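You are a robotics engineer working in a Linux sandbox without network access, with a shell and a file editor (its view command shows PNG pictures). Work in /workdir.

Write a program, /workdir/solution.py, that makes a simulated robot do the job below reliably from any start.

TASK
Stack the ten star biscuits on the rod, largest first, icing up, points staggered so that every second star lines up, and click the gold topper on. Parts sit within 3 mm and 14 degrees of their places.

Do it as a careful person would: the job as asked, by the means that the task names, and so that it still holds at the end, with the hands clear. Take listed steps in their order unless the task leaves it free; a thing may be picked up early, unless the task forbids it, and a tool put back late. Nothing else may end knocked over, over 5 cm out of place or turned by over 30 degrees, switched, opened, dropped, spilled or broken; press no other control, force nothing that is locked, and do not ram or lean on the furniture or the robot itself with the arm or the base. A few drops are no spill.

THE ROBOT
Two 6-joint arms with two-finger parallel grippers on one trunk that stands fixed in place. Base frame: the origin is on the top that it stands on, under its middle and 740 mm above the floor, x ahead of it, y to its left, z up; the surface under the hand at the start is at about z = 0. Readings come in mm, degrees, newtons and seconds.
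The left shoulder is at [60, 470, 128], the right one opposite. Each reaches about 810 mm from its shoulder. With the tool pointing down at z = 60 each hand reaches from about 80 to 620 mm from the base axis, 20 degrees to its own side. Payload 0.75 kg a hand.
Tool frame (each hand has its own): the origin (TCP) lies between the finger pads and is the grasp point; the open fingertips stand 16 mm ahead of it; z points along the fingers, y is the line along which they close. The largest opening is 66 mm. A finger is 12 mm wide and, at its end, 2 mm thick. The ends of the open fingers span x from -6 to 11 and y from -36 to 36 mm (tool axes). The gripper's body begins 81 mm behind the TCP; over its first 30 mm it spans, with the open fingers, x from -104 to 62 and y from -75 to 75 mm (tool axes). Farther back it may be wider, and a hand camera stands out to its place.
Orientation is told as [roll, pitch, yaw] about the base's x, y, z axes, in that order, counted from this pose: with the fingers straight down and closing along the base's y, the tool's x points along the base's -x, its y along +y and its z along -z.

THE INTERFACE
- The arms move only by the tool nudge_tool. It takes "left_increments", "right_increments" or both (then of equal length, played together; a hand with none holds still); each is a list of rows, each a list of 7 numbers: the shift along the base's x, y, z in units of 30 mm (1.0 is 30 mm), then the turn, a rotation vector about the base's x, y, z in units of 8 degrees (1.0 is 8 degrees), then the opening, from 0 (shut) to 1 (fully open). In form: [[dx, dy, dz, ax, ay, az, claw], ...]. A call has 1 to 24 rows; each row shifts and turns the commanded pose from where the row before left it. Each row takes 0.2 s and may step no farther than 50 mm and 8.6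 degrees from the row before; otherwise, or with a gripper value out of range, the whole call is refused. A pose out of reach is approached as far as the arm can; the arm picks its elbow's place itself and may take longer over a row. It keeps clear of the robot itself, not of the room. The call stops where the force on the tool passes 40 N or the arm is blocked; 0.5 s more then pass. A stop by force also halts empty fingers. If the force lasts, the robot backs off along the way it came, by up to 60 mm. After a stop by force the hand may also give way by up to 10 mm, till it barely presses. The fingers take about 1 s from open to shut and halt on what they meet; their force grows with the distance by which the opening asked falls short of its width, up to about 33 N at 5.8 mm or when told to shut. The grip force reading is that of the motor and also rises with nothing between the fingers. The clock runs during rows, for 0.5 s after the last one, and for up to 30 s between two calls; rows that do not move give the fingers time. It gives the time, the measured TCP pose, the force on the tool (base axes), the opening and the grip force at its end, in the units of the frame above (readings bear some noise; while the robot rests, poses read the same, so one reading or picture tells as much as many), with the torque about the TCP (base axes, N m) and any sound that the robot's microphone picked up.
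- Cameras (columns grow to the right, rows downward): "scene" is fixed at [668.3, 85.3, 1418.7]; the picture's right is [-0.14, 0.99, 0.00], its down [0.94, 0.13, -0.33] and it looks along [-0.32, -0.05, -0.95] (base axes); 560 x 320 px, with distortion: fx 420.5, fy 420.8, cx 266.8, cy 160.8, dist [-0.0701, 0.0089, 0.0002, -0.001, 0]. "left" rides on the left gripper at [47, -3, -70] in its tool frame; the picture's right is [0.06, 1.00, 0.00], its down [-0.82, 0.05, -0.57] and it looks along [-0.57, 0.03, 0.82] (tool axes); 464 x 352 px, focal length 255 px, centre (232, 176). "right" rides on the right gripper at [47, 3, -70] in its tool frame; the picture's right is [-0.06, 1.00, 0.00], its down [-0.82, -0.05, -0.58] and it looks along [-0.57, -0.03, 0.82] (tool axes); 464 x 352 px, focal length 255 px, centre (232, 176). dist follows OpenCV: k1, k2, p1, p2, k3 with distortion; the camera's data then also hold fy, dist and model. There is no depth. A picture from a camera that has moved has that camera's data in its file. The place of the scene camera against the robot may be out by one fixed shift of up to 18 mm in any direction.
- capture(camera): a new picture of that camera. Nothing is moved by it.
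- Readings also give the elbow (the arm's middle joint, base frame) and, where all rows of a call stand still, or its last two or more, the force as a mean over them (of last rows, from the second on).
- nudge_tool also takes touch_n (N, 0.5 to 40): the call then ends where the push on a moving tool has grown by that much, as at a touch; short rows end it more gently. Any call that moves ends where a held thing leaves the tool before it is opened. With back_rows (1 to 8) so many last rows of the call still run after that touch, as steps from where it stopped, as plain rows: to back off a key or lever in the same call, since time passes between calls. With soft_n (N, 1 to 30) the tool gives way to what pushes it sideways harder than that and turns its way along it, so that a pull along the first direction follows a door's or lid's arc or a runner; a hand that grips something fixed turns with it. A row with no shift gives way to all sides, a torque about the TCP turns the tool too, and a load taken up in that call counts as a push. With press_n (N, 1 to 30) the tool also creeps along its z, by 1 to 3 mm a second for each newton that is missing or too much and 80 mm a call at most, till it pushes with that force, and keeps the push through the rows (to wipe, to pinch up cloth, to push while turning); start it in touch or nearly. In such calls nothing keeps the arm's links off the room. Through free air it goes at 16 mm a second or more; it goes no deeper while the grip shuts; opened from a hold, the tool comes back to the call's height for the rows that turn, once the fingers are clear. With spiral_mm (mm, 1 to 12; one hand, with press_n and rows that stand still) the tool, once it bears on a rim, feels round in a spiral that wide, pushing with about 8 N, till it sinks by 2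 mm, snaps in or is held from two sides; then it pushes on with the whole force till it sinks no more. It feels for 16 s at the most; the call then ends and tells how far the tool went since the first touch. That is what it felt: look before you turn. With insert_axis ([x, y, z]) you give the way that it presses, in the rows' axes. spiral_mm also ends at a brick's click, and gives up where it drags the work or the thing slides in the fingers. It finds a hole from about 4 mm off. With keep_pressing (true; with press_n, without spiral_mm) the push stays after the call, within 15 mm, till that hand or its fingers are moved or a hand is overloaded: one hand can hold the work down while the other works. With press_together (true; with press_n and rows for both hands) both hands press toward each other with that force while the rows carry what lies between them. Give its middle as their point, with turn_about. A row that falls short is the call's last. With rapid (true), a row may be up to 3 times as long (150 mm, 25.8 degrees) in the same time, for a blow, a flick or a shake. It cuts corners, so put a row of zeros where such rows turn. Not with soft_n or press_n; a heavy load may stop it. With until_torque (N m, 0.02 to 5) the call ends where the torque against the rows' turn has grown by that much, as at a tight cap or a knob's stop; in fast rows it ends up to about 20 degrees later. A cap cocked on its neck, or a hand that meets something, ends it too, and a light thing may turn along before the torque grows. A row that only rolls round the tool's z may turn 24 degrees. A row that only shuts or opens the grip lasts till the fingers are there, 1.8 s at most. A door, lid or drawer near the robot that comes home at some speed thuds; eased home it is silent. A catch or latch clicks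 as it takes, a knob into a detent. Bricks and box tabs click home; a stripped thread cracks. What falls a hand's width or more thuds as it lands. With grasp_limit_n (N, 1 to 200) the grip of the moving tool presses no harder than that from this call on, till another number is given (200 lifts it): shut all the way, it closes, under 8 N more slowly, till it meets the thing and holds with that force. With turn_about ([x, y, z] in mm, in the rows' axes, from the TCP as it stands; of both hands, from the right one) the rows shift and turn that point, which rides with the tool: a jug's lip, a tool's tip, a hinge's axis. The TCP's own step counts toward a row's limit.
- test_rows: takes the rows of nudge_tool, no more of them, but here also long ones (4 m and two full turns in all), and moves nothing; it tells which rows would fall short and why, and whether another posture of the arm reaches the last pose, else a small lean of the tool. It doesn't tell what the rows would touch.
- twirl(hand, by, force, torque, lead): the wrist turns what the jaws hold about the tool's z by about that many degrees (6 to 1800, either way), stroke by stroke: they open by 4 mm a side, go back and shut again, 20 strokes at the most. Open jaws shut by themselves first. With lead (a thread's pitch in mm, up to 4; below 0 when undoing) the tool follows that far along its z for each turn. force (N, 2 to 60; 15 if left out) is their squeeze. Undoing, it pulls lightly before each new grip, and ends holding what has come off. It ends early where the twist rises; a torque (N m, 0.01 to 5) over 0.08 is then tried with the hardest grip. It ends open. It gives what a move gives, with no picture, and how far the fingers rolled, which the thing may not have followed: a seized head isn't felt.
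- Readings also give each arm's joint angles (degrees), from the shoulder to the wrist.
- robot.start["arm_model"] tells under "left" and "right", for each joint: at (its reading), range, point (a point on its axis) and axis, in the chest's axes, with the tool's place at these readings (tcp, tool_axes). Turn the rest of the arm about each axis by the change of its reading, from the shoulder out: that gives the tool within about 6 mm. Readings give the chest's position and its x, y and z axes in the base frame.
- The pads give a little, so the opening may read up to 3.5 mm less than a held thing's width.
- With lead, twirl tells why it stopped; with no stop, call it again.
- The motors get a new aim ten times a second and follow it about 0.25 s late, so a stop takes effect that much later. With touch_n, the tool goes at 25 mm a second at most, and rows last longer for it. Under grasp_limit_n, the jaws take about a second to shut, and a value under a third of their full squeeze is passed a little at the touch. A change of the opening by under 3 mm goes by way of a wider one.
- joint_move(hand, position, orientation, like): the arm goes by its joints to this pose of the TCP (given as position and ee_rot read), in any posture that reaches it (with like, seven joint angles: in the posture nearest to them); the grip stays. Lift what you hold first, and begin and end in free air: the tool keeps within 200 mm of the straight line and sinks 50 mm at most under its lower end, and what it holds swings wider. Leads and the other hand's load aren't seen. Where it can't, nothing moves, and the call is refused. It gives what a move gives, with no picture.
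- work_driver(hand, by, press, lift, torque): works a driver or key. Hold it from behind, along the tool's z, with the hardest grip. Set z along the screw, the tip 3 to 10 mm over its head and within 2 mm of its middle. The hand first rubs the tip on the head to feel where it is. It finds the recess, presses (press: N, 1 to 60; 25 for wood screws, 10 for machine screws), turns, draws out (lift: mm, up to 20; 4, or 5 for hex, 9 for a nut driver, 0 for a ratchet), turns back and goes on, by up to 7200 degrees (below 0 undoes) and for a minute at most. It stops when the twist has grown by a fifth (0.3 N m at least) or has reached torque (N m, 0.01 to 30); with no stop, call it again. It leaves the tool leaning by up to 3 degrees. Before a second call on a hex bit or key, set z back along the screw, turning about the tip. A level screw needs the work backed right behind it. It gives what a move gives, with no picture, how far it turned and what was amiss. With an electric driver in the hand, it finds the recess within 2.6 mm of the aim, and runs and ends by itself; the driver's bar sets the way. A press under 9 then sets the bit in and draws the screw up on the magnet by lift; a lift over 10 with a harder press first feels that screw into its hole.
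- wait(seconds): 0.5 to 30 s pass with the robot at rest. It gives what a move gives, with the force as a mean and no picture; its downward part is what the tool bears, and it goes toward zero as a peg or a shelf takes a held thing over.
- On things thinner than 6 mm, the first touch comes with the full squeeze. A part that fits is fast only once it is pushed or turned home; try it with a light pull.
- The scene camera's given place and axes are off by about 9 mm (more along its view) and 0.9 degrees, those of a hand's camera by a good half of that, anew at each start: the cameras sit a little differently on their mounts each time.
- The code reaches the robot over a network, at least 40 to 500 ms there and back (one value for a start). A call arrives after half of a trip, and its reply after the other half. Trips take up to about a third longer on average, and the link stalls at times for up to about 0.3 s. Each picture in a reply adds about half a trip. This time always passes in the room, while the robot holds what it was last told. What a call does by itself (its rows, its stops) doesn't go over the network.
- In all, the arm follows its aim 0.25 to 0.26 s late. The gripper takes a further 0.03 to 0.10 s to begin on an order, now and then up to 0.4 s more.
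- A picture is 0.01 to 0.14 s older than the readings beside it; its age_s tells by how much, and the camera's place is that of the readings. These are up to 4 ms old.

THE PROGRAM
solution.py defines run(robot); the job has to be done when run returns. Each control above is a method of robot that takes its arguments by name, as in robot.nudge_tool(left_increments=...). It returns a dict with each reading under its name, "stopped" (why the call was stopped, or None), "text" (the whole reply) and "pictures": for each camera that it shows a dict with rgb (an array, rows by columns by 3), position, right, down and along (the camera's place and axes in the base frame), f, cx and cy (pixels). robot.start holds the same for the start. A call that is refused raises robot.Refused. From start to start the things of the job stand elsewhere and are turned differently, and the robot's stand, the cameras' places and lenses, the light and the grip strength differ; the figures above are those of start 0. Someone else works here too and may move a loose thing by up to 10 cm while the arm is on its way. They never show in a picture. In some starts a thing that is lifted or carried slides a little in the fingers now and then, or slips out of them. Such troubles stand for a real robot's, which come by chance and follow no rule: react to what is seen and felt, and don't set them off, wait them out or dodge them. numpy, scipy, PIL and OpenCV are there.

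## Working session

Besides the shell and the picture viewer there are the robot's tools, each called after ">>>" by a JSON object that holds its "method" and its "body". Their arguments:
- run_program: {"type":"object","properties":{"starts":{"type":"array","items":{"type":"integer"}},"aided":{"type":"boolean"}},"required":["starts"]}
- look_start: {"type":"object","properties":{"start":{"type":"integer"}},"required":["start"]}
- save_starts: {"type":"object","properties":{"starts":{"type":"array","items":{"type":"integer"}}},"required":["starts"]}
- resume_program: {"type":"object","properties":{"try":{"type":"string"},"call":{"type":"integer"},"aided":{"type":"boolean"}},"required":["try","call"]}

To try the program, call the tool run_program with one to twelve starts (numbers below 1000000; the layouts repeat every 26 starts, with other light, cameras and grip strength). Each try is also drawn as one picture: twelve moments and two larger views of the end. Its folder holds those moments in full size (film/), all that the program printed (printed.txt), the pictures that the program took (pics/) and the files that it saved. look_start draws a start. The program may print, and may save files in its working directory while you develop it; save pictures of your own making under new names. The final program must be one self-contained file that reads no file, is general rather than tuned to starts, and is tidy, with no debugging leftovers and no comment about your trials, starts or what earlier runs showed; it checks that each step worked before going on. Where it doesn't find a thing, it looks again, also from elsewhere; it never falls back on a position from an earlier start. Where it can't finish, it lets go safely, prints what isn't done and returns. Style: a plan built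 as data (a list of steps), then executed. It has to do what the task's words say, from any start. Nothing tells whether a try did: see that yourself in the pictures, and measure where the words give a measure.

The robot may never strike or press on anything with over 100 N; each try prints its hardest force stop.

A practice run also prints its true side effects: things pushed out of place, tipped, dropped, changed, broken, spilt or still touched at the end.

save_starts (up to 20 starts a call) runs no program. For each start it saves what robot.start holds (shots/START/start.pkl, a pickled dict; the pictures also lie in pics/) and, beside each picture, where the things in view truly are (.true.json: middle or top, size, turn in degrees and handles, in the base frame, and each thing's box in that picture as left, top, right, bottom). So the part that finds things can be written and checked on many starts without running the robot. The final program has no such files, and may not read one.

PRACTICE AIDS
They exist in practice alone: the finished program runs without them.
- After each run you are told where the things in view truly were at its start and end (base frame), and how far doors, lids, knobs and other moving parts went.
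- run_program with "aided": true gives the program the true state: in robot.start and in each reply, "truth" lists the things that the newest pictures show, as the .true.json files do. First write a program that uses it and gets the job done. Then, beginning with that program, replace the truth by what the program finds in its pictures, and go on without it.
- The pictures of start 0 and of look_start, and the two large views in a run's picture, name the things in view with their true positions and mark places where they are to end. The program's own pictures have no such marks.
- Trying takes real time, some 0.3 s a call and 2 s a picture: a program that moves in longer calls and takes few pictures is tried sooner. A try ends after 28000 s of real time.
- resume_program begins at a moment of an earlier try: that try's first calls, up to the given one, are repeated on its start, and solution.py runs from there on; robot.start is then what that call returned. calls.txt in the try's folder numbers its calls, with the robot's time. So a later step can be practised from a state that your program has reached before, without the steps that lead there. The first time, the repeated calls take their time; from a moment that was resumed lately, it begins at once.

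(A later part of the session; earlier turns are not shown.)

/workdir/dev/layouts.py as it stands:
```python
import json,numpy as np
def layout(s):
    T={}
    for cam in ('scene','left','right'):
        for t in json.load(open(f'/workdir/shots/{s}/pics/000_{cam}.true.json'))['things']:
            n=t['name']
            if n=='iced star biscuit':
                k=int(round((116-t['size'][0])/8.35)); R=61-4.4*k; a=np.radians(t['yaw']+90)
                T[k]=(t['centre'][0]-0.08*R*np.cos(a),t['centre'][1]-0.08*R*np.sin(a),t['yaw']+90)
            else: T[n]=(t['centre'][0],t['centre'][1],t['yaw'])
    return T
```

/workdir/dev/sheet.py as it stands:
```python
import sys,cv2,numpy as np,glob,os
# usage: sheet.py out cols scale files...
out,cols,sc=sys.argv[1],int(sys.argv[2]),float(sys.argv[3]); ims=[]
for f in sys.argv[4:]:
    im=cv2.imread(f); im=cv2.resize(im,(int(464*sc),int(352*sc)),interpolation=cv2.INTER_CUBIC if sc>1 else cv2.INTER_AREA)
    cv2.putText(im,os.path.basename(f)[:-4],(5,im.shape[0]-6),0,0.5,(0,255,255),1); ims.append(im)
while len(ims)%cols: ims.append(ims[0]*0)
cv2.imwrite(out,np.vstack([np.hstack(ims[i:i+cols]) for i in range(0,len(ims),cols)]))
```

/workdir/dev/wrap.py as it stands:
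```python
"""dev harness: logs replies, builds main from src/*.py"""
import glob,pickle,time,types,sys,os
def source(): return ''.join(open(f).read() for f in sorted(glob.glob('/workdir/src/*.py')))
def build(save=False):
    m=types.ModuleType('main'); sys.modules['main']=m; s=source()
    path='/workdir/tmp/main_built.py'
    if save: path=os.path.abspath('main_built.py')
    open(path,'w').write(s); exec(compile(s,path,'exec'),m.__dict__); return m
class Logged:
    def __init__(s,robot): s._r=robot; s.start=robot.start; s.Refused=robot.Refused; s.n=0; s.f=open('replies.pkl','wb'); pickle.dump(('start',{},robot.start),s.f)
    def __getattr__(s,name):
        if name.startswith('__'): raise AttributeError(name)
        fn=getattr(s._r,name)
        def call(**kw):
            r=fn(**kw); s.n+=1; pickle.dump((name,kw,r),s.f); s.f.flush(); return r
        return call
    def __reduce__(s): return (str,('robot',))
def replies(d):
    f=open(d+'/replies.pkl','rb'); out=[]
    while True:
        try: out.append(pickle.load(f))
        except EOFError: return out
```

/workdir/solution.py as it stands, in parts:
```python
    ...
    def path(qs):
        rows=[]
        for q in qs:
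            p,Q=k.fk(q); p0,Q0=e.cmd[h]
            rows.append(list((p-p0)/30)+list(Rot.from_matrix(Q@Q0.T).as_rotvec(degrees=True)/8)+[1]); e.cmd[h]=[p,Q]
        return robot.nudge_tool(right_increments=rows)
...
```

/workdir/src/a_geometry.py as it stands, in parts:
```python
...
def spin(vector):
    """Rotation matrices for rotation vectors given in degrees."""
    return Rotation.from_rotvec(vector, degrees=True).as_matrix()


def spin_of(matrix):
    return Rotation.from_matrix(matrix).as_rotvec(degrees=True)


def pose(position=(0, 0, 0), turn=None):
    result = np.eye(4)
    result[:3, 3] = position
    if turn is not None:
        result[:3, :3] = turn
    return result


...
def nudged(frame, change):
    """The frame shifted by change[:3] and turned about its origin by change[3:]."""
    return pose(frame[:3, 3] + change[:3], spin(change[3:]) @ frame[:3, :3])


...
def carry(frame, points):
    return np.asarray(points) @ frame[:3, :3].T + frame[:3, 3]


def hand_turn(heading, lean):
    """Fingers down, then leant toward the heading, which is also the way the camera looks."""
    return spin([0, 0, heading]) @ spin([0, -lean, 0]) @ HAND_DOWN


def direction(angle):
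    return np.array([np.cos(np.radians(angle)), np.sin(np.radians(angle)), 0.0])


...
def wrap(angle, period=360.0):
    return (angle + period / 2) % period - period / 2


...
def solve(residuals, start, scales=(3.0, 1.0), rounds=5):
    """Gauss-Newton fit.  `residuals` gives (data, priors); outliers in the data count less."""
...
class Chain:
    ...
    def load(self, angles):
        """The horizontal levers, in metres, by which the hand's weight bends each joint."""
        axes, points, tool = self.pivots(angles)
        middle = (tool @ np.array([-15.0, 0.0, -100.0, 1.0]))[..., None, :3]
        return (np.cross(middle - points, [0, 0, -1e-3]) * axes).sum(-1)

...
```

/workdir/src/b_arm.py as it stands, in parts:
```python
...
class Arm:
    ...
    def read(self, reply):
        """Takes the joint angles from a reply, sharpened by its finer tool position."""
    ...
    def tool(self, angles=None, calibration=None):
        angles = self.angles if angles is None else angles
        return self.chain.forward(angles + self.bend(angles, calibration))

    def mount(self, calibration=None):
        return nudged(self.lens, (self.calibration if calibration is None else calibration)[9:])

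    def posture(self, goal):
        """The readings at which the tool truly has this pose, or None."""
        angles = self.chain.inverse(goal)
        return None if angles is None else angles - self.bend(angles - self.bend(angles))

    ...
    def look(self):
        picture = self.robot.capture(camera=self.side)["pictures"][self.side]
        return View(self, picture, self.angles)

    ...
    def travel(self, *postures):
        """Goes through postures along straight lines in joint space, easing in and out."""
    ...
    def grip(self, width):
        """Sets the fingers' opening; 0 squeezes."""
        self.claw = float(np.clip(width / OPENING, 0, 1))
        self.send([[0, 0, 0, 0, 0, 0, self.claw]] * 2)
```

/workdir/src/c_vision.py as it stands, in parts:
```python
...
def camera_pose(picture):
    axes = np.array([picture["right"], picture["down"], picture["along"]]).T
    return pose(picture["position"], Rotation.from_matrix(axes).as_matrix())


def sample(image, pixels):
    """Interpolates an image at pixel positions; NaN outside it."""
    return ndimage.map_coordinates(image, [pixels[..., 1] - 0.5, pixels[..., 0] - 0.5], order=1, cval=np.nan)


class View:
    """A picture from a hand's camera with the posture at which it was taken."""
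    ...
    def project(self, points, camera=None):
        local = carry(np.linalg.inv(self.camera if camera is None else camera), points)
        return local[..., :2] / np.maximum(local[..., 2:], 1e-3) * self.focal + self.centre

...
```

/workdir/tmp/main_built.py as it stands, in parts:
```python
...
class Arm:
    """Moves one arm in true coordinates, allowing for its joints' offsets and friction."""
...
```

View /workdir/tmp/a.png

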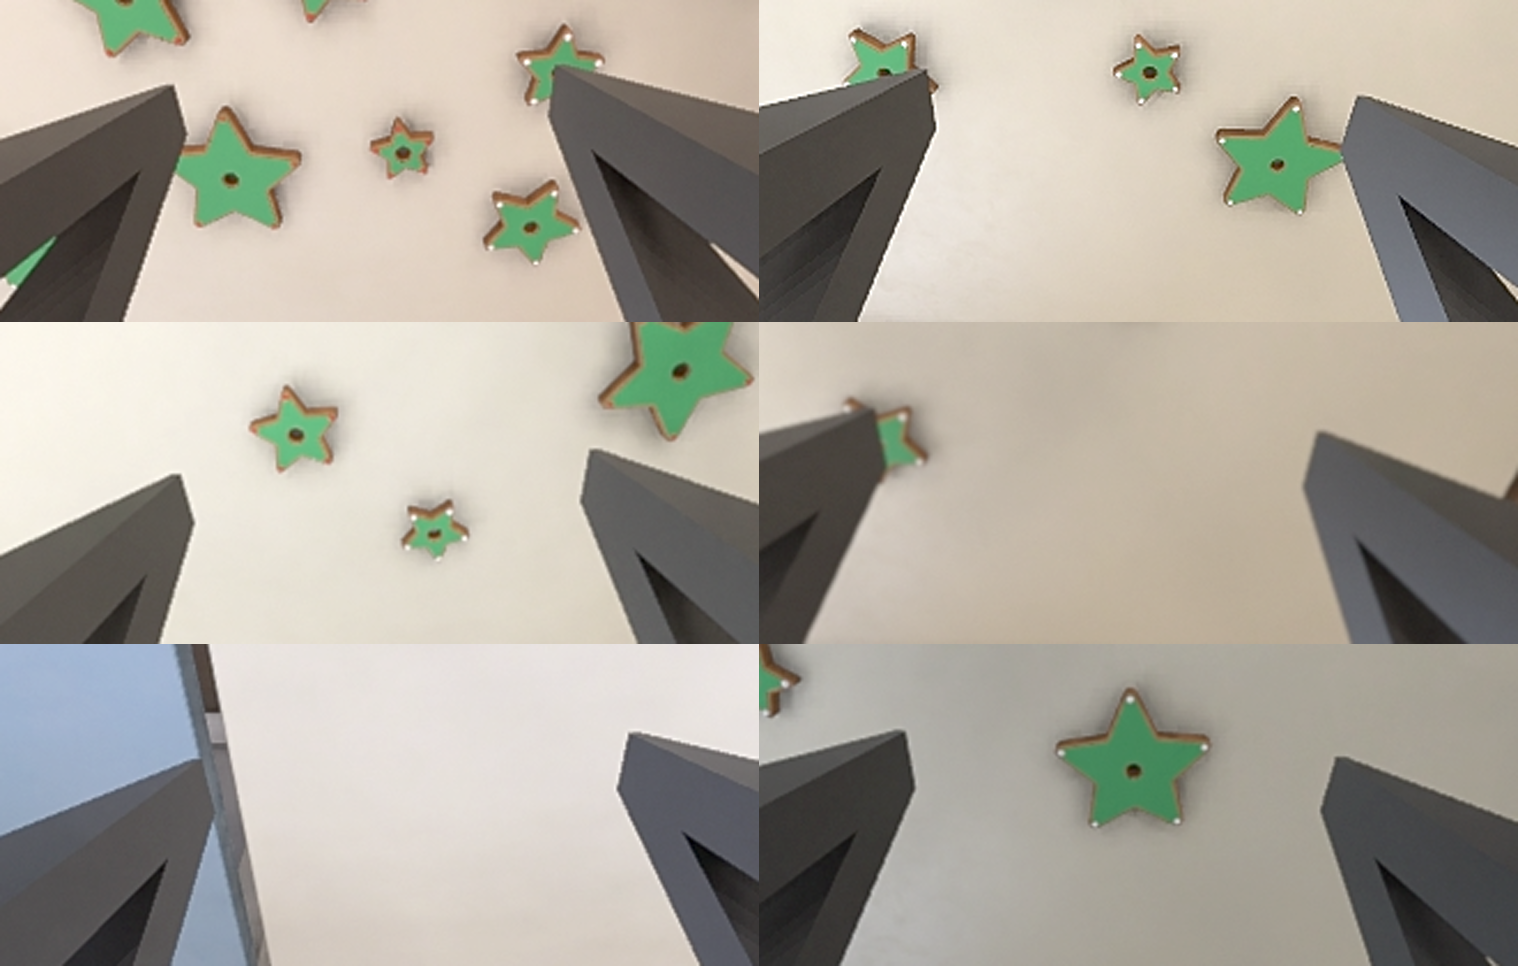

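```bash
cd /workdir && cat > tmp/f1.py <<'E'
import sys,pickle; sys.path.insert(0,'dev')
import wrap; m=wrap.build(); import numpy as np
np.set_printoptions(precision=2,suppress=True,linewidth=160)
class R: pass
for s in range(8):
    r=R(); r.start=pickle.load(open(f'shots/{s}/start.pkl','rb'))
    for side in('left','right'):
        a=m.Arm(r,side); p=r.start['pictures'][side]
        L2=np.linalg.inv(a.tool())@m.camera_pose(p)
        print(s,side,a.lens[:3,3],L2[:3,3],m.spin_of(a.lens[:3,:3]),round(p['f'],1),p['cx'],p['cy'],a.width,[k for k in p if k not in('rgb','position','right','down','along','f','cx','cy')])
print(r.start['arm_model']['left'].keys(), r.start.keys())
E
python3 tmp/f1.py
```

```text
0 left [ 48.83  -3.64 -69.16] [ 48.59  -3.74 -69.09] [-28.09 -26.48  83.7 ] 254.6 232.0 176.0 66.0 ['age_s']
0 right [ 46.98   2.95 -70.01] [ 46.84   2.97 -70.06] [-26.87 -28.57  90.26] 254.6 232.0 176.0 65.7 ['age_s']
1 left [ 48.79  -3.12 -68.97] [ 48.66  -3.2  -69.  ] [-28.06 -26.48  83.71] 254.6 232.0 176.0 66.2 ['age_s']
1 right [ 46.95   3.02 -70.06] [ 46.73   3.04 -69.97] [-26.86 -28.56  90.27] 254.6 232.0 176.0 65.9 ['age_s']
2 left [ 46.76  -1.52 -69.31] [ 46.78  -1.57 -69.  ] [-27.94 -26.45  83.69] 254.6 232.0 176.0 66.0 ['age_s']
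2 right [ 47.25   2.5  -70.42] [ 47.35   2.38 -70.42] [-26.74 -28.54  90.26] 254.6 232.0 176.0 65.9 ['age_s']
3 left [ 47.92  -3.83 -69.5 ] [ 47.9   -3.78 -69.32] [-28.11 -26.45  83.57] 254.6 232.0 176.0 65.8 ['age_s']
3 right [ 47.22   3.2  -70.25] [ 47.24   3.28 -70.02] [-26.9  -28.5   90.17] 254.6 232.0 176.0 66.2 ['age_s']
4 left [ 48.25  -2.45 -69.37] [ 48.33  -2.44 -69.37] [-28.13 -26.34  83.59] 254.6 232.0 176.0 66.0 ['age_s']
4 right [ 46.95   2.94 -70.37] [ 46.86   3.05 -70.17] [-26.88 -28.44  90.19] 254.6 232.0 176.0 65.8 ['age_s']
5 left [ 48.58  -3.8  -69.1 ] [ 48.6   -3.88 -69.  ] [-28.09 -26.43  83.73] 254.6 232.0 176.0 66.1 ['age_s']
5 right [ 47.2    3.19 -70.24] [ 47.09   3.08 -70.28] [-26.87 -28.51  90.3 ] 254.6 232.0 176.0 65.9 ['age_s']
6 left [ 46.63  -3.94 -69.41] [ 46.61  -3.71 -69.52] [-28.14 -26.44  83.64] 254.6 232.0 176.0 65.9 ['age_s']
6 right [ 47.35   3.18 -69.83] [ 47.36   3.17 -69.9 ] [-26.93 -28.56  90.23] 254.6 232.0 176.0 65.9 ['age_s']
7 left [ 47.56  -1.48 -69.6 ] [ 47.67  -1.65 -69.4 ] [-28.11 -26.51  83.59] 254.6 232.0 176.0 66.3 ['age_s']
7 right [ 47.08   2.71 -70.36] [ 47.22   2.47 -70.24] [-26.91 -28.61  90.18] 254.6 232.0 176.0 66.1 ['age_s']
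dict_keys(['at', 'range', 'point', 'axis', 'slides', 'tcp', 'tool_axes']) dict_keys(['stopped', 'text', 'clock', 'left_position', 'left_ee_rot', 'left_wrist_force', 'left_moment', 'left_gripper_width', 'left_grip_force', 'left_joint angles', 'left_elbow', 'right_position', 'right_ee_rot', 'right_wrist_force', 'right_moment', 'right_gripper_width', 'right_grip_force', 'right_joint angles', 'right_elbow', 'chest position', 'chest axes', 'pictures', 'arm_model'])
```

```bash
cd /workdir && cat > tmp/f2.py <<'E'
import sys,pickle; sys.path.insert(0,'dev')
import wrap; m=wrap.build(); import numpy as np, cv2
from scipy.optimize import least_squares
np.set_printoptions(precision=2,suppress=True,linewidth=160)
class R: pass
D=[]
for s in range(26):
    r=R(); r.start=pickle.load(open(f'shots/{s}/start.pkl','rb'))
    for side in('left','right'):
        a=m.Arm(r,side); p=r.start['pictures'][side]
        a.lens[:3,3]=[47.1,3 if side=='right' else -3,-70.2]
        D.append((a,m.View(a,p,a.angles)))
# geometry: front x,z ; back x,z ; inner y offset ; front slope dx/dz, dy/dz ; outer y offset, back slope dx/dz, dy/dz
G0=np.array([1.3,15.8,11.4,15.8,0,0.384,0.0,1.5,0.23,0.3])
def model(G,w):
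    A=[];B=[]
    for s in(-1,1):
        F=np.array([G[0],s*(w/2+G[4]),G[1]]);K=np.array([G[2],s*(w/2+G[4]),G[3]]);O=np.array([G[2],s*(w/2+G[7]),G[3]])
        df=np.array([-G[5],s*G[6],-1]);do=np.array([G[8],s*G[9],-1])
        for P,d,ts,sg in((F,df,np.linspace(3,30,12),1),(F,K-F,np.linspace(.2,.8,10),-1),(O,do,np.linspace(3,22,12),-1)):
            A+=[P+d*t for t in ts];B+=[d*sg*s]*len(ts)
    return np.array(A),np.array(B)
def edges(v,img,X,d,cam,reach):
    p=v.project(X,cam);t=v.project(X+d*.01,cam)-p;t/=np.linalg.norm(t,axis=1)[:,None];n=np.c_[-t[:,1],t[:,0]]
    o=np.arange(-reach,reach+.01,.5);prof=m.sample(img,p[:,None]+n[:,None]*o[None,:,None]);g=np.nan_to_num(prof[:,3:]-prof[:,:-3])
    i=np.clip(g.argmax(1),1,g.shape[1]-2);a,b,c=[g[np.arange(len(g)),i+k] for k in(-1,0,1)]
    off=o[i]+.75+.5*np.clip(.5*(a-c)/(a-2*b+c-1e-9),-1,1)
    return p+n*off[:,None],n,b
G=G0.copy();C=np.zeros((len(D),6))
for it,reach in enumerate((22,8,4,3)):
    E=[]
    for i,(a,v) in enumerate(D):
        img=cv2.GaussianBlur(v.rgb.max(-1),(0,0),.7)
        X,d=model(G,66);e,n,b=edges(v,img,X,d,m.nudged(a.lens,C[i]),reach);ok=b>12
        f=lambda c:(((v.project(X,m.nudged(a.lens,c))-e)*n).sum(1)[ok]/.3,c/[3,3,3,.3,.3,.3])
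        C[i]=m.solve(f,C[i],(10,3) if it<2 else (2,));E.append((e,n,ok&(np.abs(((v.project(X,m.nudged(a.lens,C[i]))-e)*n).sum(1))<(2 if it<2 else .8))))
    def F(x):
        X,d=model(x[:10],66);c=x[10:].reshape(-1,6)
        return np.concatenate([((v.project(X,m.nudged(a.lens,c[i]))-E[i][0])*E[i][1]).sum(1)[E[i][2]]/.3 for i,(a,v) in enumerate(D)]+[(c/[3,3,3,.3,.3,.3]).ravel(),(x[:10]-G0)/[9,9,9,9,3,.1,.02,3,.03,.3],[(x[1]-x[3])*3]])
    r=least_squares(F,np.r_[G,C.ravel()],max_nfev=4);G=r.x[:10];C=r.x[10:].reshape(-1,6)
    print(G,np.sqrt((r.fun**2).mean())*.3,np.mean([e[2].mean() for e in E]),np.min([e[2].mean() for e in E]))
print(C.std(0),C.mean(0),C[0],C[1],C[::2].mean(0),C[1::2].mean(0)); print(np.abs(C).max(0))
a,v=D[1];im=cv2.resize(v.rgb.astype(np.uint8)[:,:,::-1],None,fx=3,fy=3)
for p,ok in zip(E[1][0],E[1][2]): cv2.circle(im,tuple((p*3).astype(int).tolist()),2,(0,255,0) if ok else (0,0,255))
cv2.imwrite('tmp/a.png',im[250:750])
E
time python3 tmp/f2.py
```

```text
[-0.52 17.22  7.62 17.38  0.27  0.52  0.1   7.47  0.22  0.39] 0.4660178853328546 0.5825791855203619 0.1323529411764706
[ 6.59  4.29 15.29  4.25 -4.93  0.35  0.07 -5.7   0.21  0.39] 0.29889810514215215 0.7129524886877829 0.20588235294117646
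[12.61 -7.42 19.84 -7.46 -9.42  0.33  0.07 -8.92  0.21  0.4 ] 0.18756531504268767 0.7839366515837103 0.17647058823529413
[ 19.6  -20.16  25.32 -20.2  -14.18   0.35   0.09 -13.52   0.21   0.42] 0.17391473016453796 0.9208144796380091 0.23529411764705882
[2.59 2.18 4.49 0.41 0.35 0.53] [-0.19  0.07  0.33  0.08 -0.    0.07] [-0.53  1.   -0.31  0.14  0.14 -0.51] [ 1.55 -0.25 -4.03  0.37 -0.22 -0.18] [-0.64  1.46  1.11 -0.08 -0.06 -0.01] [ 0.25 -1.31 -0.45  0.23  0.05  0.15]
[ 5.88  5.28 19.98  2.18  1.59  1.95]
real	0m30.867s
user	0m33.274s
sys	0m0.684s
```

View /workdir/tmp/a.png

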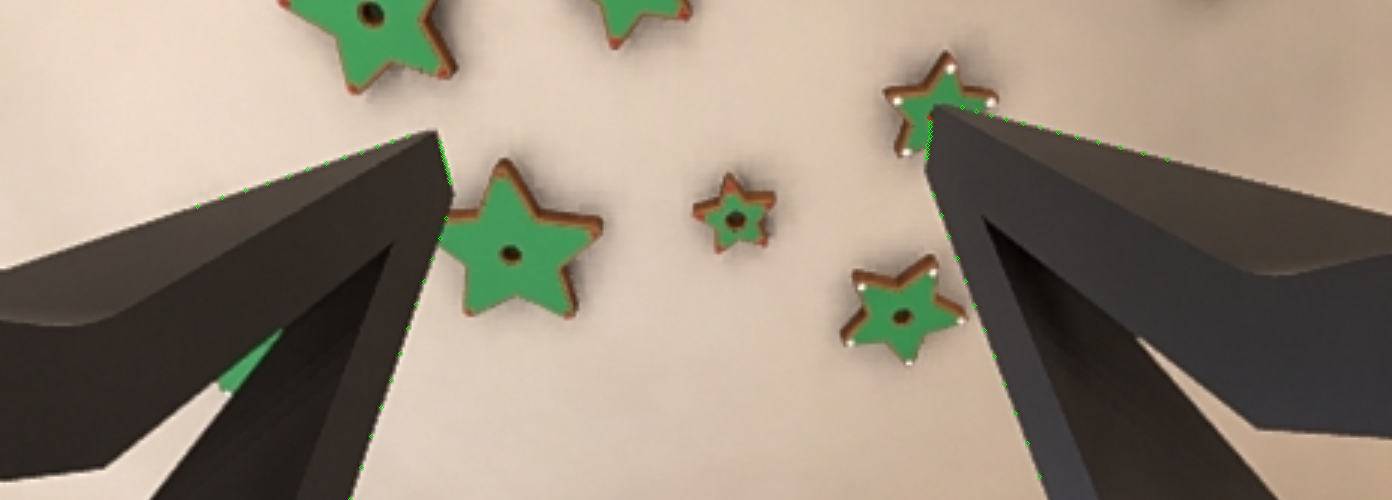

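```bash
cd /workdir && cat > tmp/cov.py <<'E'
import sys,pickle; sys.path.insert(0,'dev')
import wrap; m=wrap.build(); import numpy as np, cv2
np.set_printoptions(precision=0,suppress=True,linewidth=160)
class R: pass
Z=[]
for s in range(26):
    st=pickle.load(open(f'shots/{s}/start.pkl','rb')); Z.append(st['left_position']+st['right_position'] if isinstance(st['left_position'],list) else np.r_[st['left_position'],st['right_position']])
print(np.min(Z,0),np.max(Z,0))
r=R(); r.start=pickle.load(open('shots/2/start.pkl','rb'))
a=m.Arm(r,'right'); v=m.View(a,r.start['pictures']['right'],a.angles)
print(a.chain.shoulder)
# azimuth(inward), radius, z, swivel, lean, side tilt
S=[(0,240,250,0,-25,0),(5,370,290,-30,-15,10),(5,500,260,25,0,-10),(28,560,230,0,10,0),(28,400,280,35,-5,12),(35,270,260,-35,-15,-10),
   (50,430,270,0,-5,-14),(50,590,230,-25,15,0),(70,520,240,25,10,10),(68,350,290,-30,-5,0),(88,370,240,0,0,0),(80,230,260,30,-20,0)]
X,Y=np.meshgrid(np.arange(700,-150,-5.),np.arange(150,-600,-5.),indexing='ij');P=np.stack([X,Y,X*0+12],-1);N=np.zeros(X.shape)
free=~cv2.dilate(v.fingers.astype(np.uint8),np.ones((21,21))).astype(bool); free[:14]=free[-14:]=0; free[:,:14]=free[:,-14:]=0
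for az,rad,z,sw,lean,tilt in S:
    p=a.chain.shoulder*[1,1,0]+rad*m.direction(az)+[0,0,z]
    g=m.pose(p,m.hand_turn(az+sw,lean)@m.spin([tilt,0,0]));q=a.posture(g)
    print(p,q)
    if q is None: continue
    cam=g@a.mount();uv=v.project(P,cam);d=m.carry(np.linalg.inv(cam),P)[...,2]
    ok=(np.nan_to_num(m.sample(free.astype(float),uv))>.5)&(d>0)&(d<600)&(np.linalg.norm(P-cam[:3,3],axis=-1)<1.7*cam[2,3])
    N+=ok
im=cv2.applyColorMap((np.minimum(N,6)*42).astype(np.uint8),cv2.COLORMAP_JET);im=cv2.resize(im,None,fx=4,fy=4,interpolation=0)
from layouts import layout
f=lambda x,y:(int((150-y)*.8),int((700-x)*.8))
for s in range(26):
    for k,t in layout(s).items(): cv2.circle(im,f(t[0],-abs(t[1])),2,(255,255,255),-1)
cv2.imwrite('tmp/a.png',im)
E
python3 tmp/cov.py
```

```text
[ 278.   85.  218.  270. -470.  205.] [399. 330. 335. 396. -19. 281.]
[  60. -470.  128.]
[ 300. -470.  250.] [  0.  -7.  97.   0. 115.  -0.]
[ 428. -438.  290.] None
[ 558. -427.  260.] None
[ 554. -207.  230.] None
[ 413. -282.  280.] [ 34.   7.  72. -13.  99. -31.]
[ 281. -315.  260.] [ 24. -12.  98.  16. 102.  27.]
[ 336. -141.  270.] [ 44.  20.  56.  14. 110.  -1.]
[439. -18. 230.] None
[238.  19. 240.] [ 72.  25.  54.  -5.  88. -23.]
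[ 191. -146.  290.] [ 67.   2.  75.   3. 107.  29.]
[  73. -100.  240.] [88.  2. 85.  0. 93. -0.]
[ 100. -244.  260.] [ 87. -13. 100.  -8. 111. -25.]
```

View /workdir/tmp/a.png

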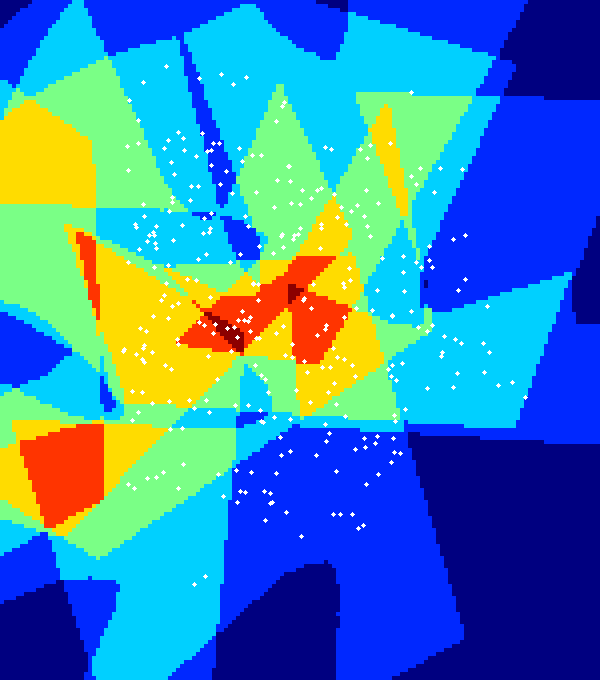

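```bash
cd /workdir && cat > tmp/cov2.py <<'E'
exec(open('tmp/cov.py').read().split("# azimuth")[0])
rng=np.random.default_rng(1)
X,Y=np.meshgrid(np.arange(700,-150,-12.5),np.arange(150,-600,-12.5),indexing='ij');P=np.stack([X,Y,X*0+12],-1)
rs=np.hypot(X-60,Y+470);r0=np.hypot(X,Y)
W=((rs>130)&(rs<740)&(r0>70)&(X>-70)&(X<650)&(Y<40)&(Y>-540)&((X>30)|(Y>-300)))*1.
free=~cv2.dilate(v.fingers.astype(np.uint8),np.ones((25,25))).astype(bool); free[:16]=free[-16:]=0; free[:,:16]=free[:,-16:]=0;free=free.astype(float)
C=[]
while len(C)<2500:
    c=(int(rng.integers(-1,19))*5,int(rng.integers(18,60))*10,int(rng.integers(23,32))*10,int(rng.choice([-35,-20,0,20,35])),int(rng.integers(-6,5))*5,int(rng.choice([-15,0,15])))
    az,rad,z,sw,lean,tilt=c
    p=a.chain.shoulder*[1,1,0]+rad*m.direction(az)+[0,0,z]
    if np.hypot(*p[:2])<215 or p[1]>-20: continue
    g=m.pose(p,m.hand_turn(az+sw,lean)@m.spin([tilt,0,0]));q=a.posture(g)
    if q is None or q[2]<35 or q[4]>116: continue
    cam=g@a.mount();uv=v.project(P,cam);d=m.carry(np.linalg.inv(cam),P)[...,2]
    ok=(np.nan_to_num(m.sample(free,uv))>.5)&(d>0)&(d<500)&(np.linalg.norm(P-cam[:3,3],axis=-1)<1.55*cam[2,3])
    # information
    L=P[ok&(W>0)]
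    if len(L)<30: continue
    C.append((c,q,ok))
OK=np.array([c[2] for c in C]).reshape(len(C),-1)[:,W.ravel()>0].astype(np.int8);Q=np.array([c[1] for c in C])
val=np.array([0,6,9,10,10.3]+[10.3]*20)
def score(idx):
    q=Q[idx];return val[OK[idx].sum(0)].mean()+0.08*np.linalg.slogdet(np.cov(q.T)+np.eye(6)*4)[1]
idx=list(rng.integers(len(C),size=11))
for it in range(5):
    for j in range(11):
        sc=[score(idx[:j]+[i]+idx[j+1:]) for i in range(len(C))];idx[j]=int(np.argmax(sc))
    print(max(sc),np.bincount(OK[idx].sum(0)))
for i in sorted(idx,key=lambda i:C[i][0][0]): print(C[i][0],C[i][1])
N=sum(C[i][2]*1 for i in idx)
im=cv2.applyColorMap((np.minimum(N,6)*42).astype(np.uint8),cv2.COLORMAP_JET);im=cv2.resize(im,None,fx=10,fy=10,interpolation=0)
from layouts import layout
f=lambda x,y:(int((150-y)*.8)+5,int((700-x)*.8)+5)
for s in range(26):
    for k,t in layout(s).items(): cv2.circle(im,f(t[0],-abs(t[1])),2,(255,255,255),-1)
cv2.imwrite('tmp/a.png',im)
E
time python3 tmp/cov2.py
```

```text
[ 278.   85.  218.  270. -470.  205.] [399. 330. 335. 396. -19. 281.]
[  60. -470.  128.]
12.850647637942112 [  0   4 113 645 896 461 122   4]
12.887725514592569 [  0   6 130 878 889 315  27]
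12.894010323410303 [  0   7 149 814 911 317  47]
12.906182876581356 [  0   7 139 657 974 391  77]
12.909448312609086 [  0   6 133 761 920 367  58]
(-5, 200, 280, 20, -15, 0) [ -1. -20. 102.  -4. 113. -17.]
(-5, 190, 290, -35, -15, -15) [-24. -27. 106.  20. 110.  23.]
(25, 410, 300, 35, -15, 15) [ 35.  16.  57. -22. 112. -35.]
(35, 430, 240, -35, 20, 0) [ 41.   3.  86. -13.  76.  43.]
(35, 200, 310, 35, -20, 15) [ 55. -22. 100. -22. 116. -25.]
(40, 450, 230, 35, 20, 0) [ 34.   7.  83.  13.  75. -43.]
(40, 440, 300, -35, -10, -15) [ 32.  20.  50.  19. 111.  35.]
(80, 230, 290, -35, -20, -15) [ 62. -17.  99.  22. 111.  26.]
(80, 280, 230, 20, -25, -15) [ 77.   3.  91.   5. 115. -19.]
(85, 260, 250, -35, -20, 15) [ 86.  -3.  93.  -1. 115.  33.]
(85, 200, 310, -20, 20, 0) [ 95. -39. 110. -10.  92.  28.]
real	0m45.660s
user	0m45.631s
sys	0m0.216s
```

View /workdir/tmp/a.png

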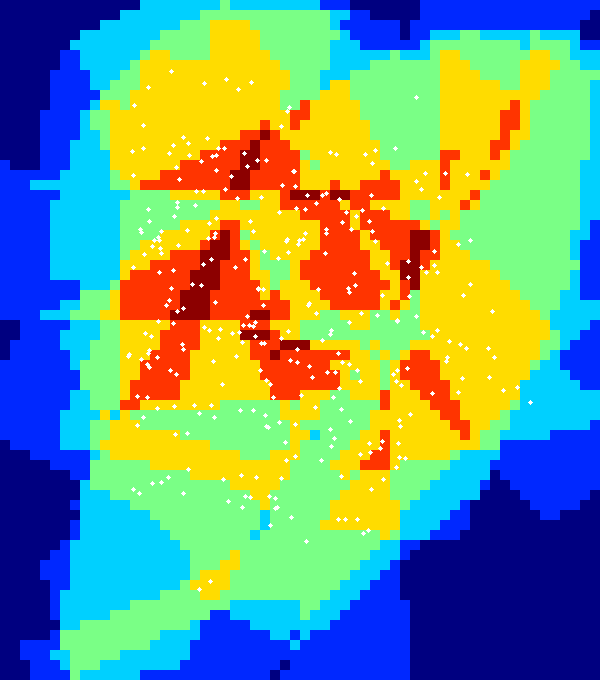

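```bash
cd /workdir && cat > solution.py <<'E'
import sys; sys.path.insert(0,'/workdir/dev')
import wrap, numpy as np
SURVEY=[(-5,200,280,20,-15,0),(-5,190,290,-35,-15,-15),(25,410,300,35,-15,15),(35,430,240,-35,20,0),(40,440,300,-35,-10,-15),(45,560,220,0,25,0),(40,450,230,35,20,0),
 (80,280,230,20,-25,-15),(85,260,250,-35,-20,15),(85,200,310,-20,20,0),(80,230,290,-35,-20,-15),(35,200,310,35,-20,15)]
def run(robot):
    m=wrap.build(); robot=wrap.Logged(robot)
    arms=[m.Arm(robot,s) for s in('left','right')]
    def q(a,az,rad,z,sw,lean,tilt):
        s=a.chain.sense
        return a.posture(m.pose(a.chain.shoulder*[1,1,0]+rad*m.direction(s*az)+[0,0,z],m.hand_turn(s*(az+sw),lean)@m.spin([s*tilt,0,0])))
    for a in arms: a.travel(q(a,*SURVEY[0]))
    for a in arms:
        for p in SURVEY:
            a.travel(q(a,*p)); a.look()
        a.travel(q(a,*SURVEY[0]))
        for w in (45,25,8,66):
            a.grip(w); a.look()
E
```

```text
(no output)
```

>>> {"method": "run_program", "body": {"starts": [0,1,6,11]}}

```text
start 0: the program ran to its end; ended at 91 s after 68 calls; force stops 0; side effects: none; picture: runs/009_start0/film.png
truly, at the start (base frame, mm): biscuit tree stand middle [200.0, -87.0, 77.0], turned -86.0 degrees; iced star biscuit middle [484.0, -401.0, 6.0], turned 91.0 degrees; iced star biscuit middle [317.0, 77.0, 6.0], turned 42.0 degrees; iced star biscuit middle [341.0, 425.0, 6.0], turned -68.0 degrees; iced star biscuit middle [461.0, -251.0, 6.0], turned 82.0 degrees; iced star biscuit middle [315.0, 236.0, 6.0], turned -167.0 degrees; iced star biscuit middle [342.0, -280.0, 6.0], turned 93.0 degrees; iced star biscuit middle [522.0, -59.0, 6.0], turned 62.0 degrees; iced star biscuit middle [344.0, -176.0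, 6.0], turned 177.0 degrees; iced star biscuit middle [419.0, -45.0, 6.0], turned -62.0 degrees; iced star biscuit middle [458.0, -142.0, 6.0], turned 166.0 degrees; star topper middle [305.0, -42.0, 23.0], turned 88.0 degrees
truly, at the end (base frame, mm): biscuit tree stand middle [200.0, -87.0, 77.0], turned -86.0 degrees; iced star biscuit middle [484.0, -401.0, 6.0], turned 91.0 degrees; iced star biscuit middle [317.0, 77.0, 6.0], turned 42.0 degrees; iced star biscuit middle [341.0, 425.0, 6.0], turned -68.0 degrees; iced star biscuit middle [461.0, -251.0, 6.0], turned 82.0 degrees; iced star biscuit middle [315.0, 236.0, 6.0], turned -167.0 degrees; iced star biscuit middle [342.0, -280.0, 6.0], turned 93.0 degrees; iced star biscuit middle [522.0, -59.0, 6.0], turned 62.0 degrees; iced star biscuit middle [344.0, -176.0, 6.0], turned 177.0 degrees; iced star biscuit middle [419.0, -45.0, 6.0], turned -62.0 degrees; iced star biscuit middle [458.0, -142.0, 6.0], turned 166.0 degrees; star topper middle [305.0, -42.0, 23.0], turned 88.0 degrees; separator plate middle [180.0, 800.0, 24.0], turned -90.0 degrees

start 1: the program ran to its end; ended at 113 s after 68 calls; force stops 0; side effects: none; picture: runs/009_start1/film.png
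truly, at the start (base frame, mm): biscuit tree stand middle [263.0, 5.0, 77.0], turned 15.0 degrees; iced star biscuit middle [304.0, -345.0, 6.0], turned 157.0 degrees; iced star biscuit middle [212.0, 190.0, 6.0], turned -32.0 degrees; iced star biscuit middle [488.0, 380.0, 6.0], turned 16.0 degrees; iced star biscuit middle [490.0, -117.0, 6.0], turned 128.0 degrees; iced star biscuit middle [289.0, 383.0, 6.0], turned -109.0 degrees; iced star biscuit middle [101.0, -31.0, 6.0], turned 10.0 degrees; iced star biscuit middle [447.0, 87.0, 6.0], turned 127.0 degrees; iced star biscuit middle [170.0, -178.0, 6.0], turned 68.0 degrees; iced star biscuit middle [430.0, 272.0, 6.0], turned -100.0 degrees; iced star biscuit middle [344.0, 244.0, 6.0], turned 4.0 degrees; star topper middle [-30.0, 93.0, 23.0], turned -89.0 degrees
truly, at the end (base frame, mm): biscuit tree stand middle [263.0, 5.0, 77.0], turned 15.0 degrees; iced star biscuit middle [304.0, -345.0, 6.0], turned 157.0 degrees; iced star biscuit middle [212.0, 190.0, 6.0], turned -32.0 degrees; iced star biscuit middle [488.0, 380.0, 6.0], turned 16.0 degrees; iced star biscuit middle [490.0, -117.0, 6.0], turned 128.0 degrees; iced star biscuit middle [289.0, 383.0, 6.0], turned -109.0 degrees; iced star biscuit middle [101.0, -31.0, 6.0], turned 10.0 degrees; iced star biscuit middle [447.0, 87.0, 6.0], turned 127.0 degrees; iced star biscuit middle [170.0, -178.0, 6.0], turned 68.0 degrees; iced star biscuit middle [430.0, 272.0, 6.0], turned -100.0 degrees; iced star biscuit middle [344.0, 244.0, 6.0], turned 4.0 degrees; star topper middle [-30.0, 93.0, 23.0], turned -89.0 degrees

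start 6: the program ran to its end; ended at 89 s after 68 calls; force stops 0; side effects: none; picture: runs/009_start6/film.png
truly, at the start (base frame, mm): biscuit tree stand middle [251.0, 28.0, 77.0], turned -54.0 degrees; iced star biscuit middle [39.0, -306.0, 6.0], turned 106.0 degrees; iced star biscuit middle [324.0, 225.0, 6.0], turned -177.0 degrees; iced star biscuit middle [501.0, 98.0, 6.0], turned 45.0 degrees; iced star biscuit middle [274.0, -176.0, 6.0], turned 126.0 degrees; iced star biscuit middle [177.0, 345.0, 6.0], turned -84.0 degrees; iced star biscuit middle [448.0, -322.0, 6.0], turned -67.0 degrees; iced star biscuit middle [406.0, -105.0, 6.0], turned 98.0 degrees; iced star biscuit middle [221.0, -473.0, 6.0], turned -95.0 degrees; iced star biscuit middle [214.0, 220.0, 6.0], turned -116.0 degrees; iced star biscuit middle [91.0, -18.0, 6.0], turned -98.0 degrees; star topper middle [86.0, 180.0, 23.0], turned 160.0 degrees
truly, at the end (base frame, mm): biscuit tree stand middle [251.0, 28.0, 77.0], turned -54.0 degrees; iced star biscuit middle [39.0, -306.0, 6.0], turned 106.0 degrees; iced star biscuit middle [324.0, 225.0, 6.0], turned -177.0 degrees; iced star biscuit middle [501.0, 98.0, 6.0], turned 45.0 degrees; iced star biscuit middle [274.0, -176.0, 6.0], turned 126.0 degrees; iced star biscuit middle [177.0, 345.0, 6.0], turned -84.0 degrees; iced star biscuit middle [448.0, -322.0, 6.0], turned -67.0 degrees; iced star biscuit middle [406.0, -105.0, 6.0], turned 98.0 degrees; iced star biscuit middle [221.0, -473.0, 6.0], turned -95.0 degrees; iced star biscuit middle [214.0, 220.0, 6.0], turned -116.0 degrees; iced star biscuit middle [91.0, -18.0, 6.0], turned -98.0 degrees; star topper middle [86.0, 180.0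, 23.0], turned 160.0 degrees

start 11: the program ran to its end; ended at 99 s after 68 calls; force stops 0; side effects: none; picture: runs/009_start11/film.png
truly, at the start (base frame, mm): biscuit tree stand middle [260.0, 40.0, 77.0], turned -25.0 degrees; iced star biscuit middle [311.0, -359.0, 6.0], turned 0.0 degrees; iced star biscuit middle [252.0, 220.0, 6.0], turned 22.0 degrees; iced star biscuit middle [403.0, 435.0, 6.0], turned 42.0 degrees; iced star biscuit middle [530.0, -73.0, 6.0], turned 85.0 degrees; iced star biscuit middle [488.0, 212.0, 6.0], turned 82.0 degrees; iced star biscuit middle [281.0, -198.0, 6.0], turned 126.0 degrees; iced star biscuit middle [469.0, 92.0, 6.0], turned -36.0 degrees; iced star biscuit middle [69.0, -147.0, 6.0], turned 102.0 degrees; iced star biscuit middle [392.0, 204.0, 6.0], turned -115.0 degrees; iced star biscuit middle [456.0, -269.0, 6.0], turned 121.0 degrees; star topper middle [572.0, 205.0, 23.0], turned -10.0 degrees
truly, at the end (base frame, mm): biscuit tree stand middle [260.0, 40.0, 77.0], turned -25.0 degrees; iced star biscuit middle [311.0, -359.0, 6.0], turned 0.0 degrees; iced star biscuit middle [252.0, 220.0, 6.0], turned 22.0 degrees; iced star biscuit middle [403.0, 435.0, 6.0], turned 42.0 degrees; iced star biscuit middle [530.0, -73.0, 6.0], turned 85.0 degrees; iced star biscuit middle [488.0, 212.0, 6.0], turned 82.0 degrees; iced star biscuit middle [281.0, -198.0, 6.0], turned 126.0 degrees; iced star biscuit middle [469.0, 92.0, 6.0], turned -36.0 degrees; iced star biscuit middle [69.0, -147.0, 6.0], turned 102.0 degrees; iced star biscuit middle [392.0, 204.0, 6.0], turned -115.0 degrees; iced star biscuit middle [456.0, -269.0, 6.0], turned 121.0 degrees; star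 topper middle [572.0, 205.0, 23.0], turned -10.0 degrees
```

```bash
cd /workdir && python3 dev/sheet.py tmp/a.png 4 0.9 $(ls runs/009_start1/pics/*_left.png | tail -16) && ls runs/009_start1/pics | head -8
```

```text
000_left.json
000_left.png
000_right.json
000_right.png
000_scene.json
000_scene.png
005_left.json
005_left.png
```

View /workdir/tmp/a.png

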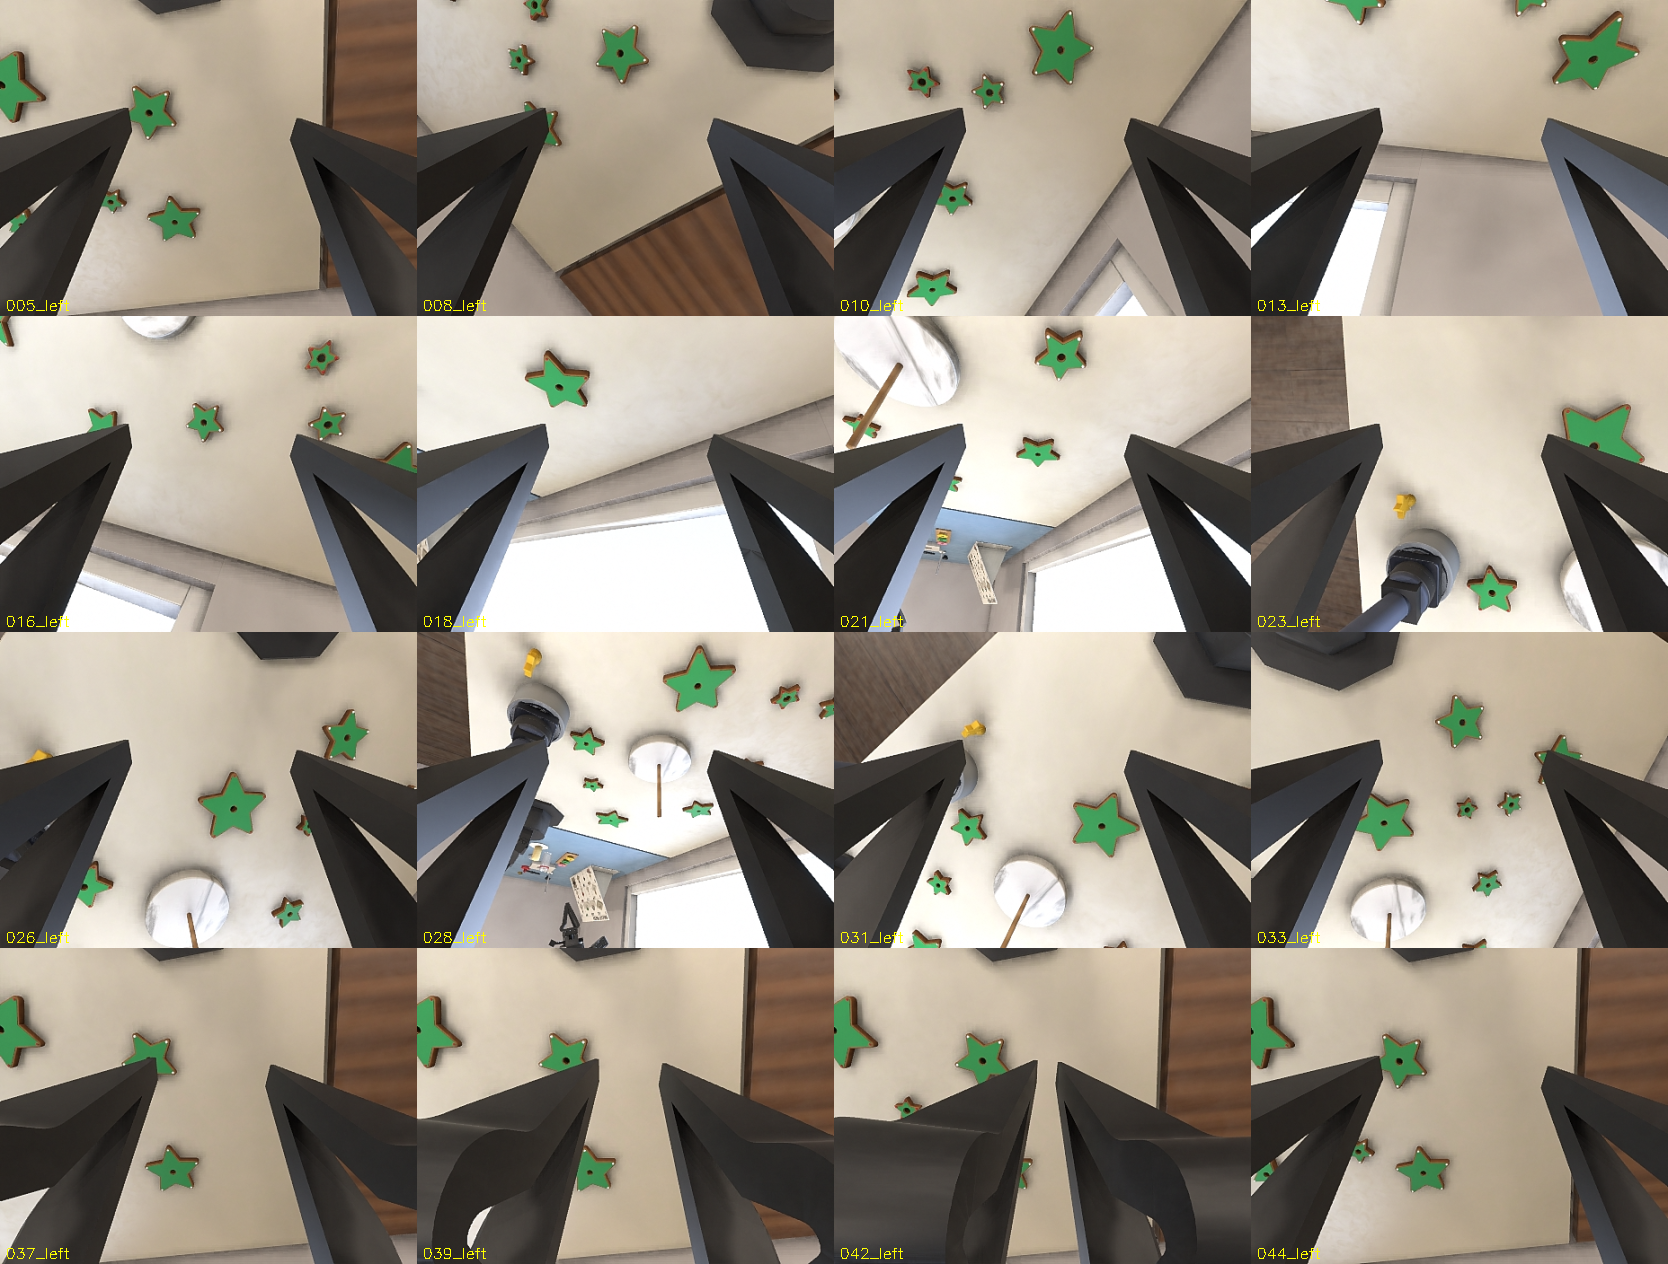

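```bash
cd /workdir && cat > dev/off.py <<'E'
import sys,pickle; sys.path.insert(0,'/workdir/dev')
import wrap; m=wrap.build(); import numpy as np, cv2
from layouts import layout
np.set_printoptions(precision=2,suppress=True,linewidth=170)
class R: pass
def load(d):
    rep=wrap.replies(d); r=R(); r.start=rep[0][2]
    arms={s:m.Arm(r,s) for s in('left','right')}; views=[]
    for i,(name,kw,x) in enumerate(rep[1:],1):
        if name=='capture':
            if kw['camera']=='scene': continue
            a=arms[kw['camera']]; v=m.View(a,x['pictures'][a.side],a.angles); v.n=i; views.append(v)
        elif 'left_position' in x:
            for a in arms.values():
                if a.side+'_increments' in kw or name=='wait': a.read(x)
    return r,arms,views
def draw(v,pts=(),scale=2,cols=((0,0,255),(255,0,0),(0,255,255),(255,0,255))):
    im=cv2.resize(v.rgb.astype(np.uint8)[:,:,::-1],None,fx=scale,fy=scale,interpolation=cv2.INTER_CUBIC)
    for P,c in zip(pts,cols):
        for p in np.reshape(P,(-1,2)):
            if np.isfinite(p).all() and np.abs(p).max()<3000: cv2.circle(im,(int(p[0]*scale),int(p[1]*scale)),1,c,-1)
    return im
def sheet(ims,cols,out='/workdir/tmp/a.png'):
    ims=list(ims)
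    while len(ims)%cols: ims.append(ims[0]*0)
    cv2.imwrite(out,np.vstack([np.hstack(ims[i:i+cols]) for i in range(0,len(ims),cols)]))
E
cat > tmp/f3.py <<'E'
import sys; sys.path.insert(0,'dev')
from off import *
from scipy.optimize import least_squares
src=open('tmp/f2.py').read(); exec(src[src.index('# geometry'):src.index('G=G0.copy()')])
D=[]
for s in (0,1,6,11):
    r,arms,views=load(f'runs/009_start{s}')
    for a in arms.values():
        a.lens[:3,3]=[47.1,3 if a.side=='right' else -3,-70.2]
        V=[v for v in views if v.arm is a]
        comp=np.percentile([v.rgb.max(-1) for v in V[:12]],70,axis=0)
        print([v.width for v in V[-5:]])
        D.append((a,[(V[0],comp,np.mean([v.width for v in V[:12]]))]+[(v,v.rgb.max(-1),v.width) for v in V[12:15]]))
G0=np.array([1.3,15.8,11.4,15.8,0,0.35,0.07,1.,0.21,0.39])
G=G0.copy();C=np.zeros((len(D),6))
for it,reach in enumerate((22,8,4,3,3)):
    E=[]
    for i,(a,L) in enumerate(D):
        Ei=[]
        for v,img,w in L[:1 if it==0 else 4]:
            img=cv2.GaussianBlur(img,(0,0),.7)
            X,d=model(G,w);e,n,b=edges(v,img,X,d,m.nudged(a.lens,C[i]),reach);ok=b>12
            if w<20: ok[12:22]=ok[46:56]=False
            Ei.append([v,w,e,n,ok])
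        f=lambda c:(np.concatenate([((v.project(model(G,w)[0],m.nudged(a.lens,c))-e)*n).sum(1)[ok]/.3 for v,w,e,n,ok in Ei]),c/[3,3,3,.3,.3,.3])
        C[i]=m.solve(f,C[i],(10,3) if it<2 else (2,))
        for x in Ei: x[4]=x[4]&(np.abs(((x[0].project(model(G,x[1])[0],m.nudged(a.lens,C[i]))-x[2])*x[3]).sum(1))<(2.5 if it<3 else .8))
        E.append(Ei)
    if it==0: continue
    def F(x):
        c=x[10:].reshape(-1,6)
        return np.concatenate([((v.project(model(x[:10],w)[0],m.nudged(a.lens,c[i]))-e)*n).sum(1)[ok]/.3 for i,(a,L) in enumerate(D) for v,w,e,n,ok in E[i]]+[(c/[3,3,3,.3,.3,.3]).ravel(),(x[:10]-G0)/[9,9,9,9,3,.1,.1,3,.1,.3],[(x[1]-x[3])*3]])
    r=least_squares(F,np.r_[G,C.ravel()],max_nfev=5);G=r.x[:10];C=r.x[10:].reshape(-1,6)
    print(G,np.sqrt((r.fun**2).mean())*.3,np.mean([[e[4].mean() for e in Ei] for Ei in E],0))
print(C,C.mean(0))
E
time python3 tmp/f3.py
```

```text
[66.0, 45.2, 25.1, 8.0, 65.9]
[65.7, 44.9, 25.2, 8.0, 65.7]
[66.2, 45.0, 24.9, 8.1, 66.0]
[65.9, 45.2, 25.0, 8.1, 65.8]
[65.9, 44.8, 24.9, 8.2, 65.6]
[65.9, 44.9, 24.8, 8.2, 65.7]
[65.9, 44.8, 24.7, 8.0, 66.1]
[65.9, 44.8, 24.8, 7.7, 66.0]
[-1.26 17.27  8.73 17.23 -0.    0.35  0.1   1.43  0.2   0.44] 0.2130916364369729 [1.   0.98 0.96 0.67]
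[-1.27 17.23  8.72 17.22 -0.01  0.35  0.1   1.45  0.2   0.45] 0.22009273557858788 [1.   0.99 0.99 0.7 ]
[-1.28 17.25  8.71 17.2  -0.01  0.35  0.1   1.47  0.2   0.45] 0.1943462332465518 [1.   0.98 0.98 0.7 ]
[-1.28 17.25  8.72 17.2  -0.01  0.35  0.1   1.47  0.2   0.45] 0.1943271532399559 [1.   0.98 0.98 0.7 ]
[[-0.88 -0.42 -1.01  0.17  0.09 -0.49]
 [ 2.71  1.73 -6.87  0.36 -0.35 -0.23]
 [-0.92 -1.63  3.78 -0.08 -0.28 -0.36]
 [ 4.94  3.05  6.67  0.15 -0.17 -0.09]
 [-5.36  2.78 -0.29 -0.06  0.5   0.27]
 [ 5.58 -1.74 -3.37  0.03  0.38  0.2 ]
 [-3.07  4.72 -3.48  0.2  -0.24 -0.32]
 [-2.41 -2.51  4.25 -0.23  0.07  0.33]] [ 0.07  0.75 -0.04  0.07 -0.   -0.09]
real	0m29.096s
user	0m29.485s
sys	0m0.857s
```

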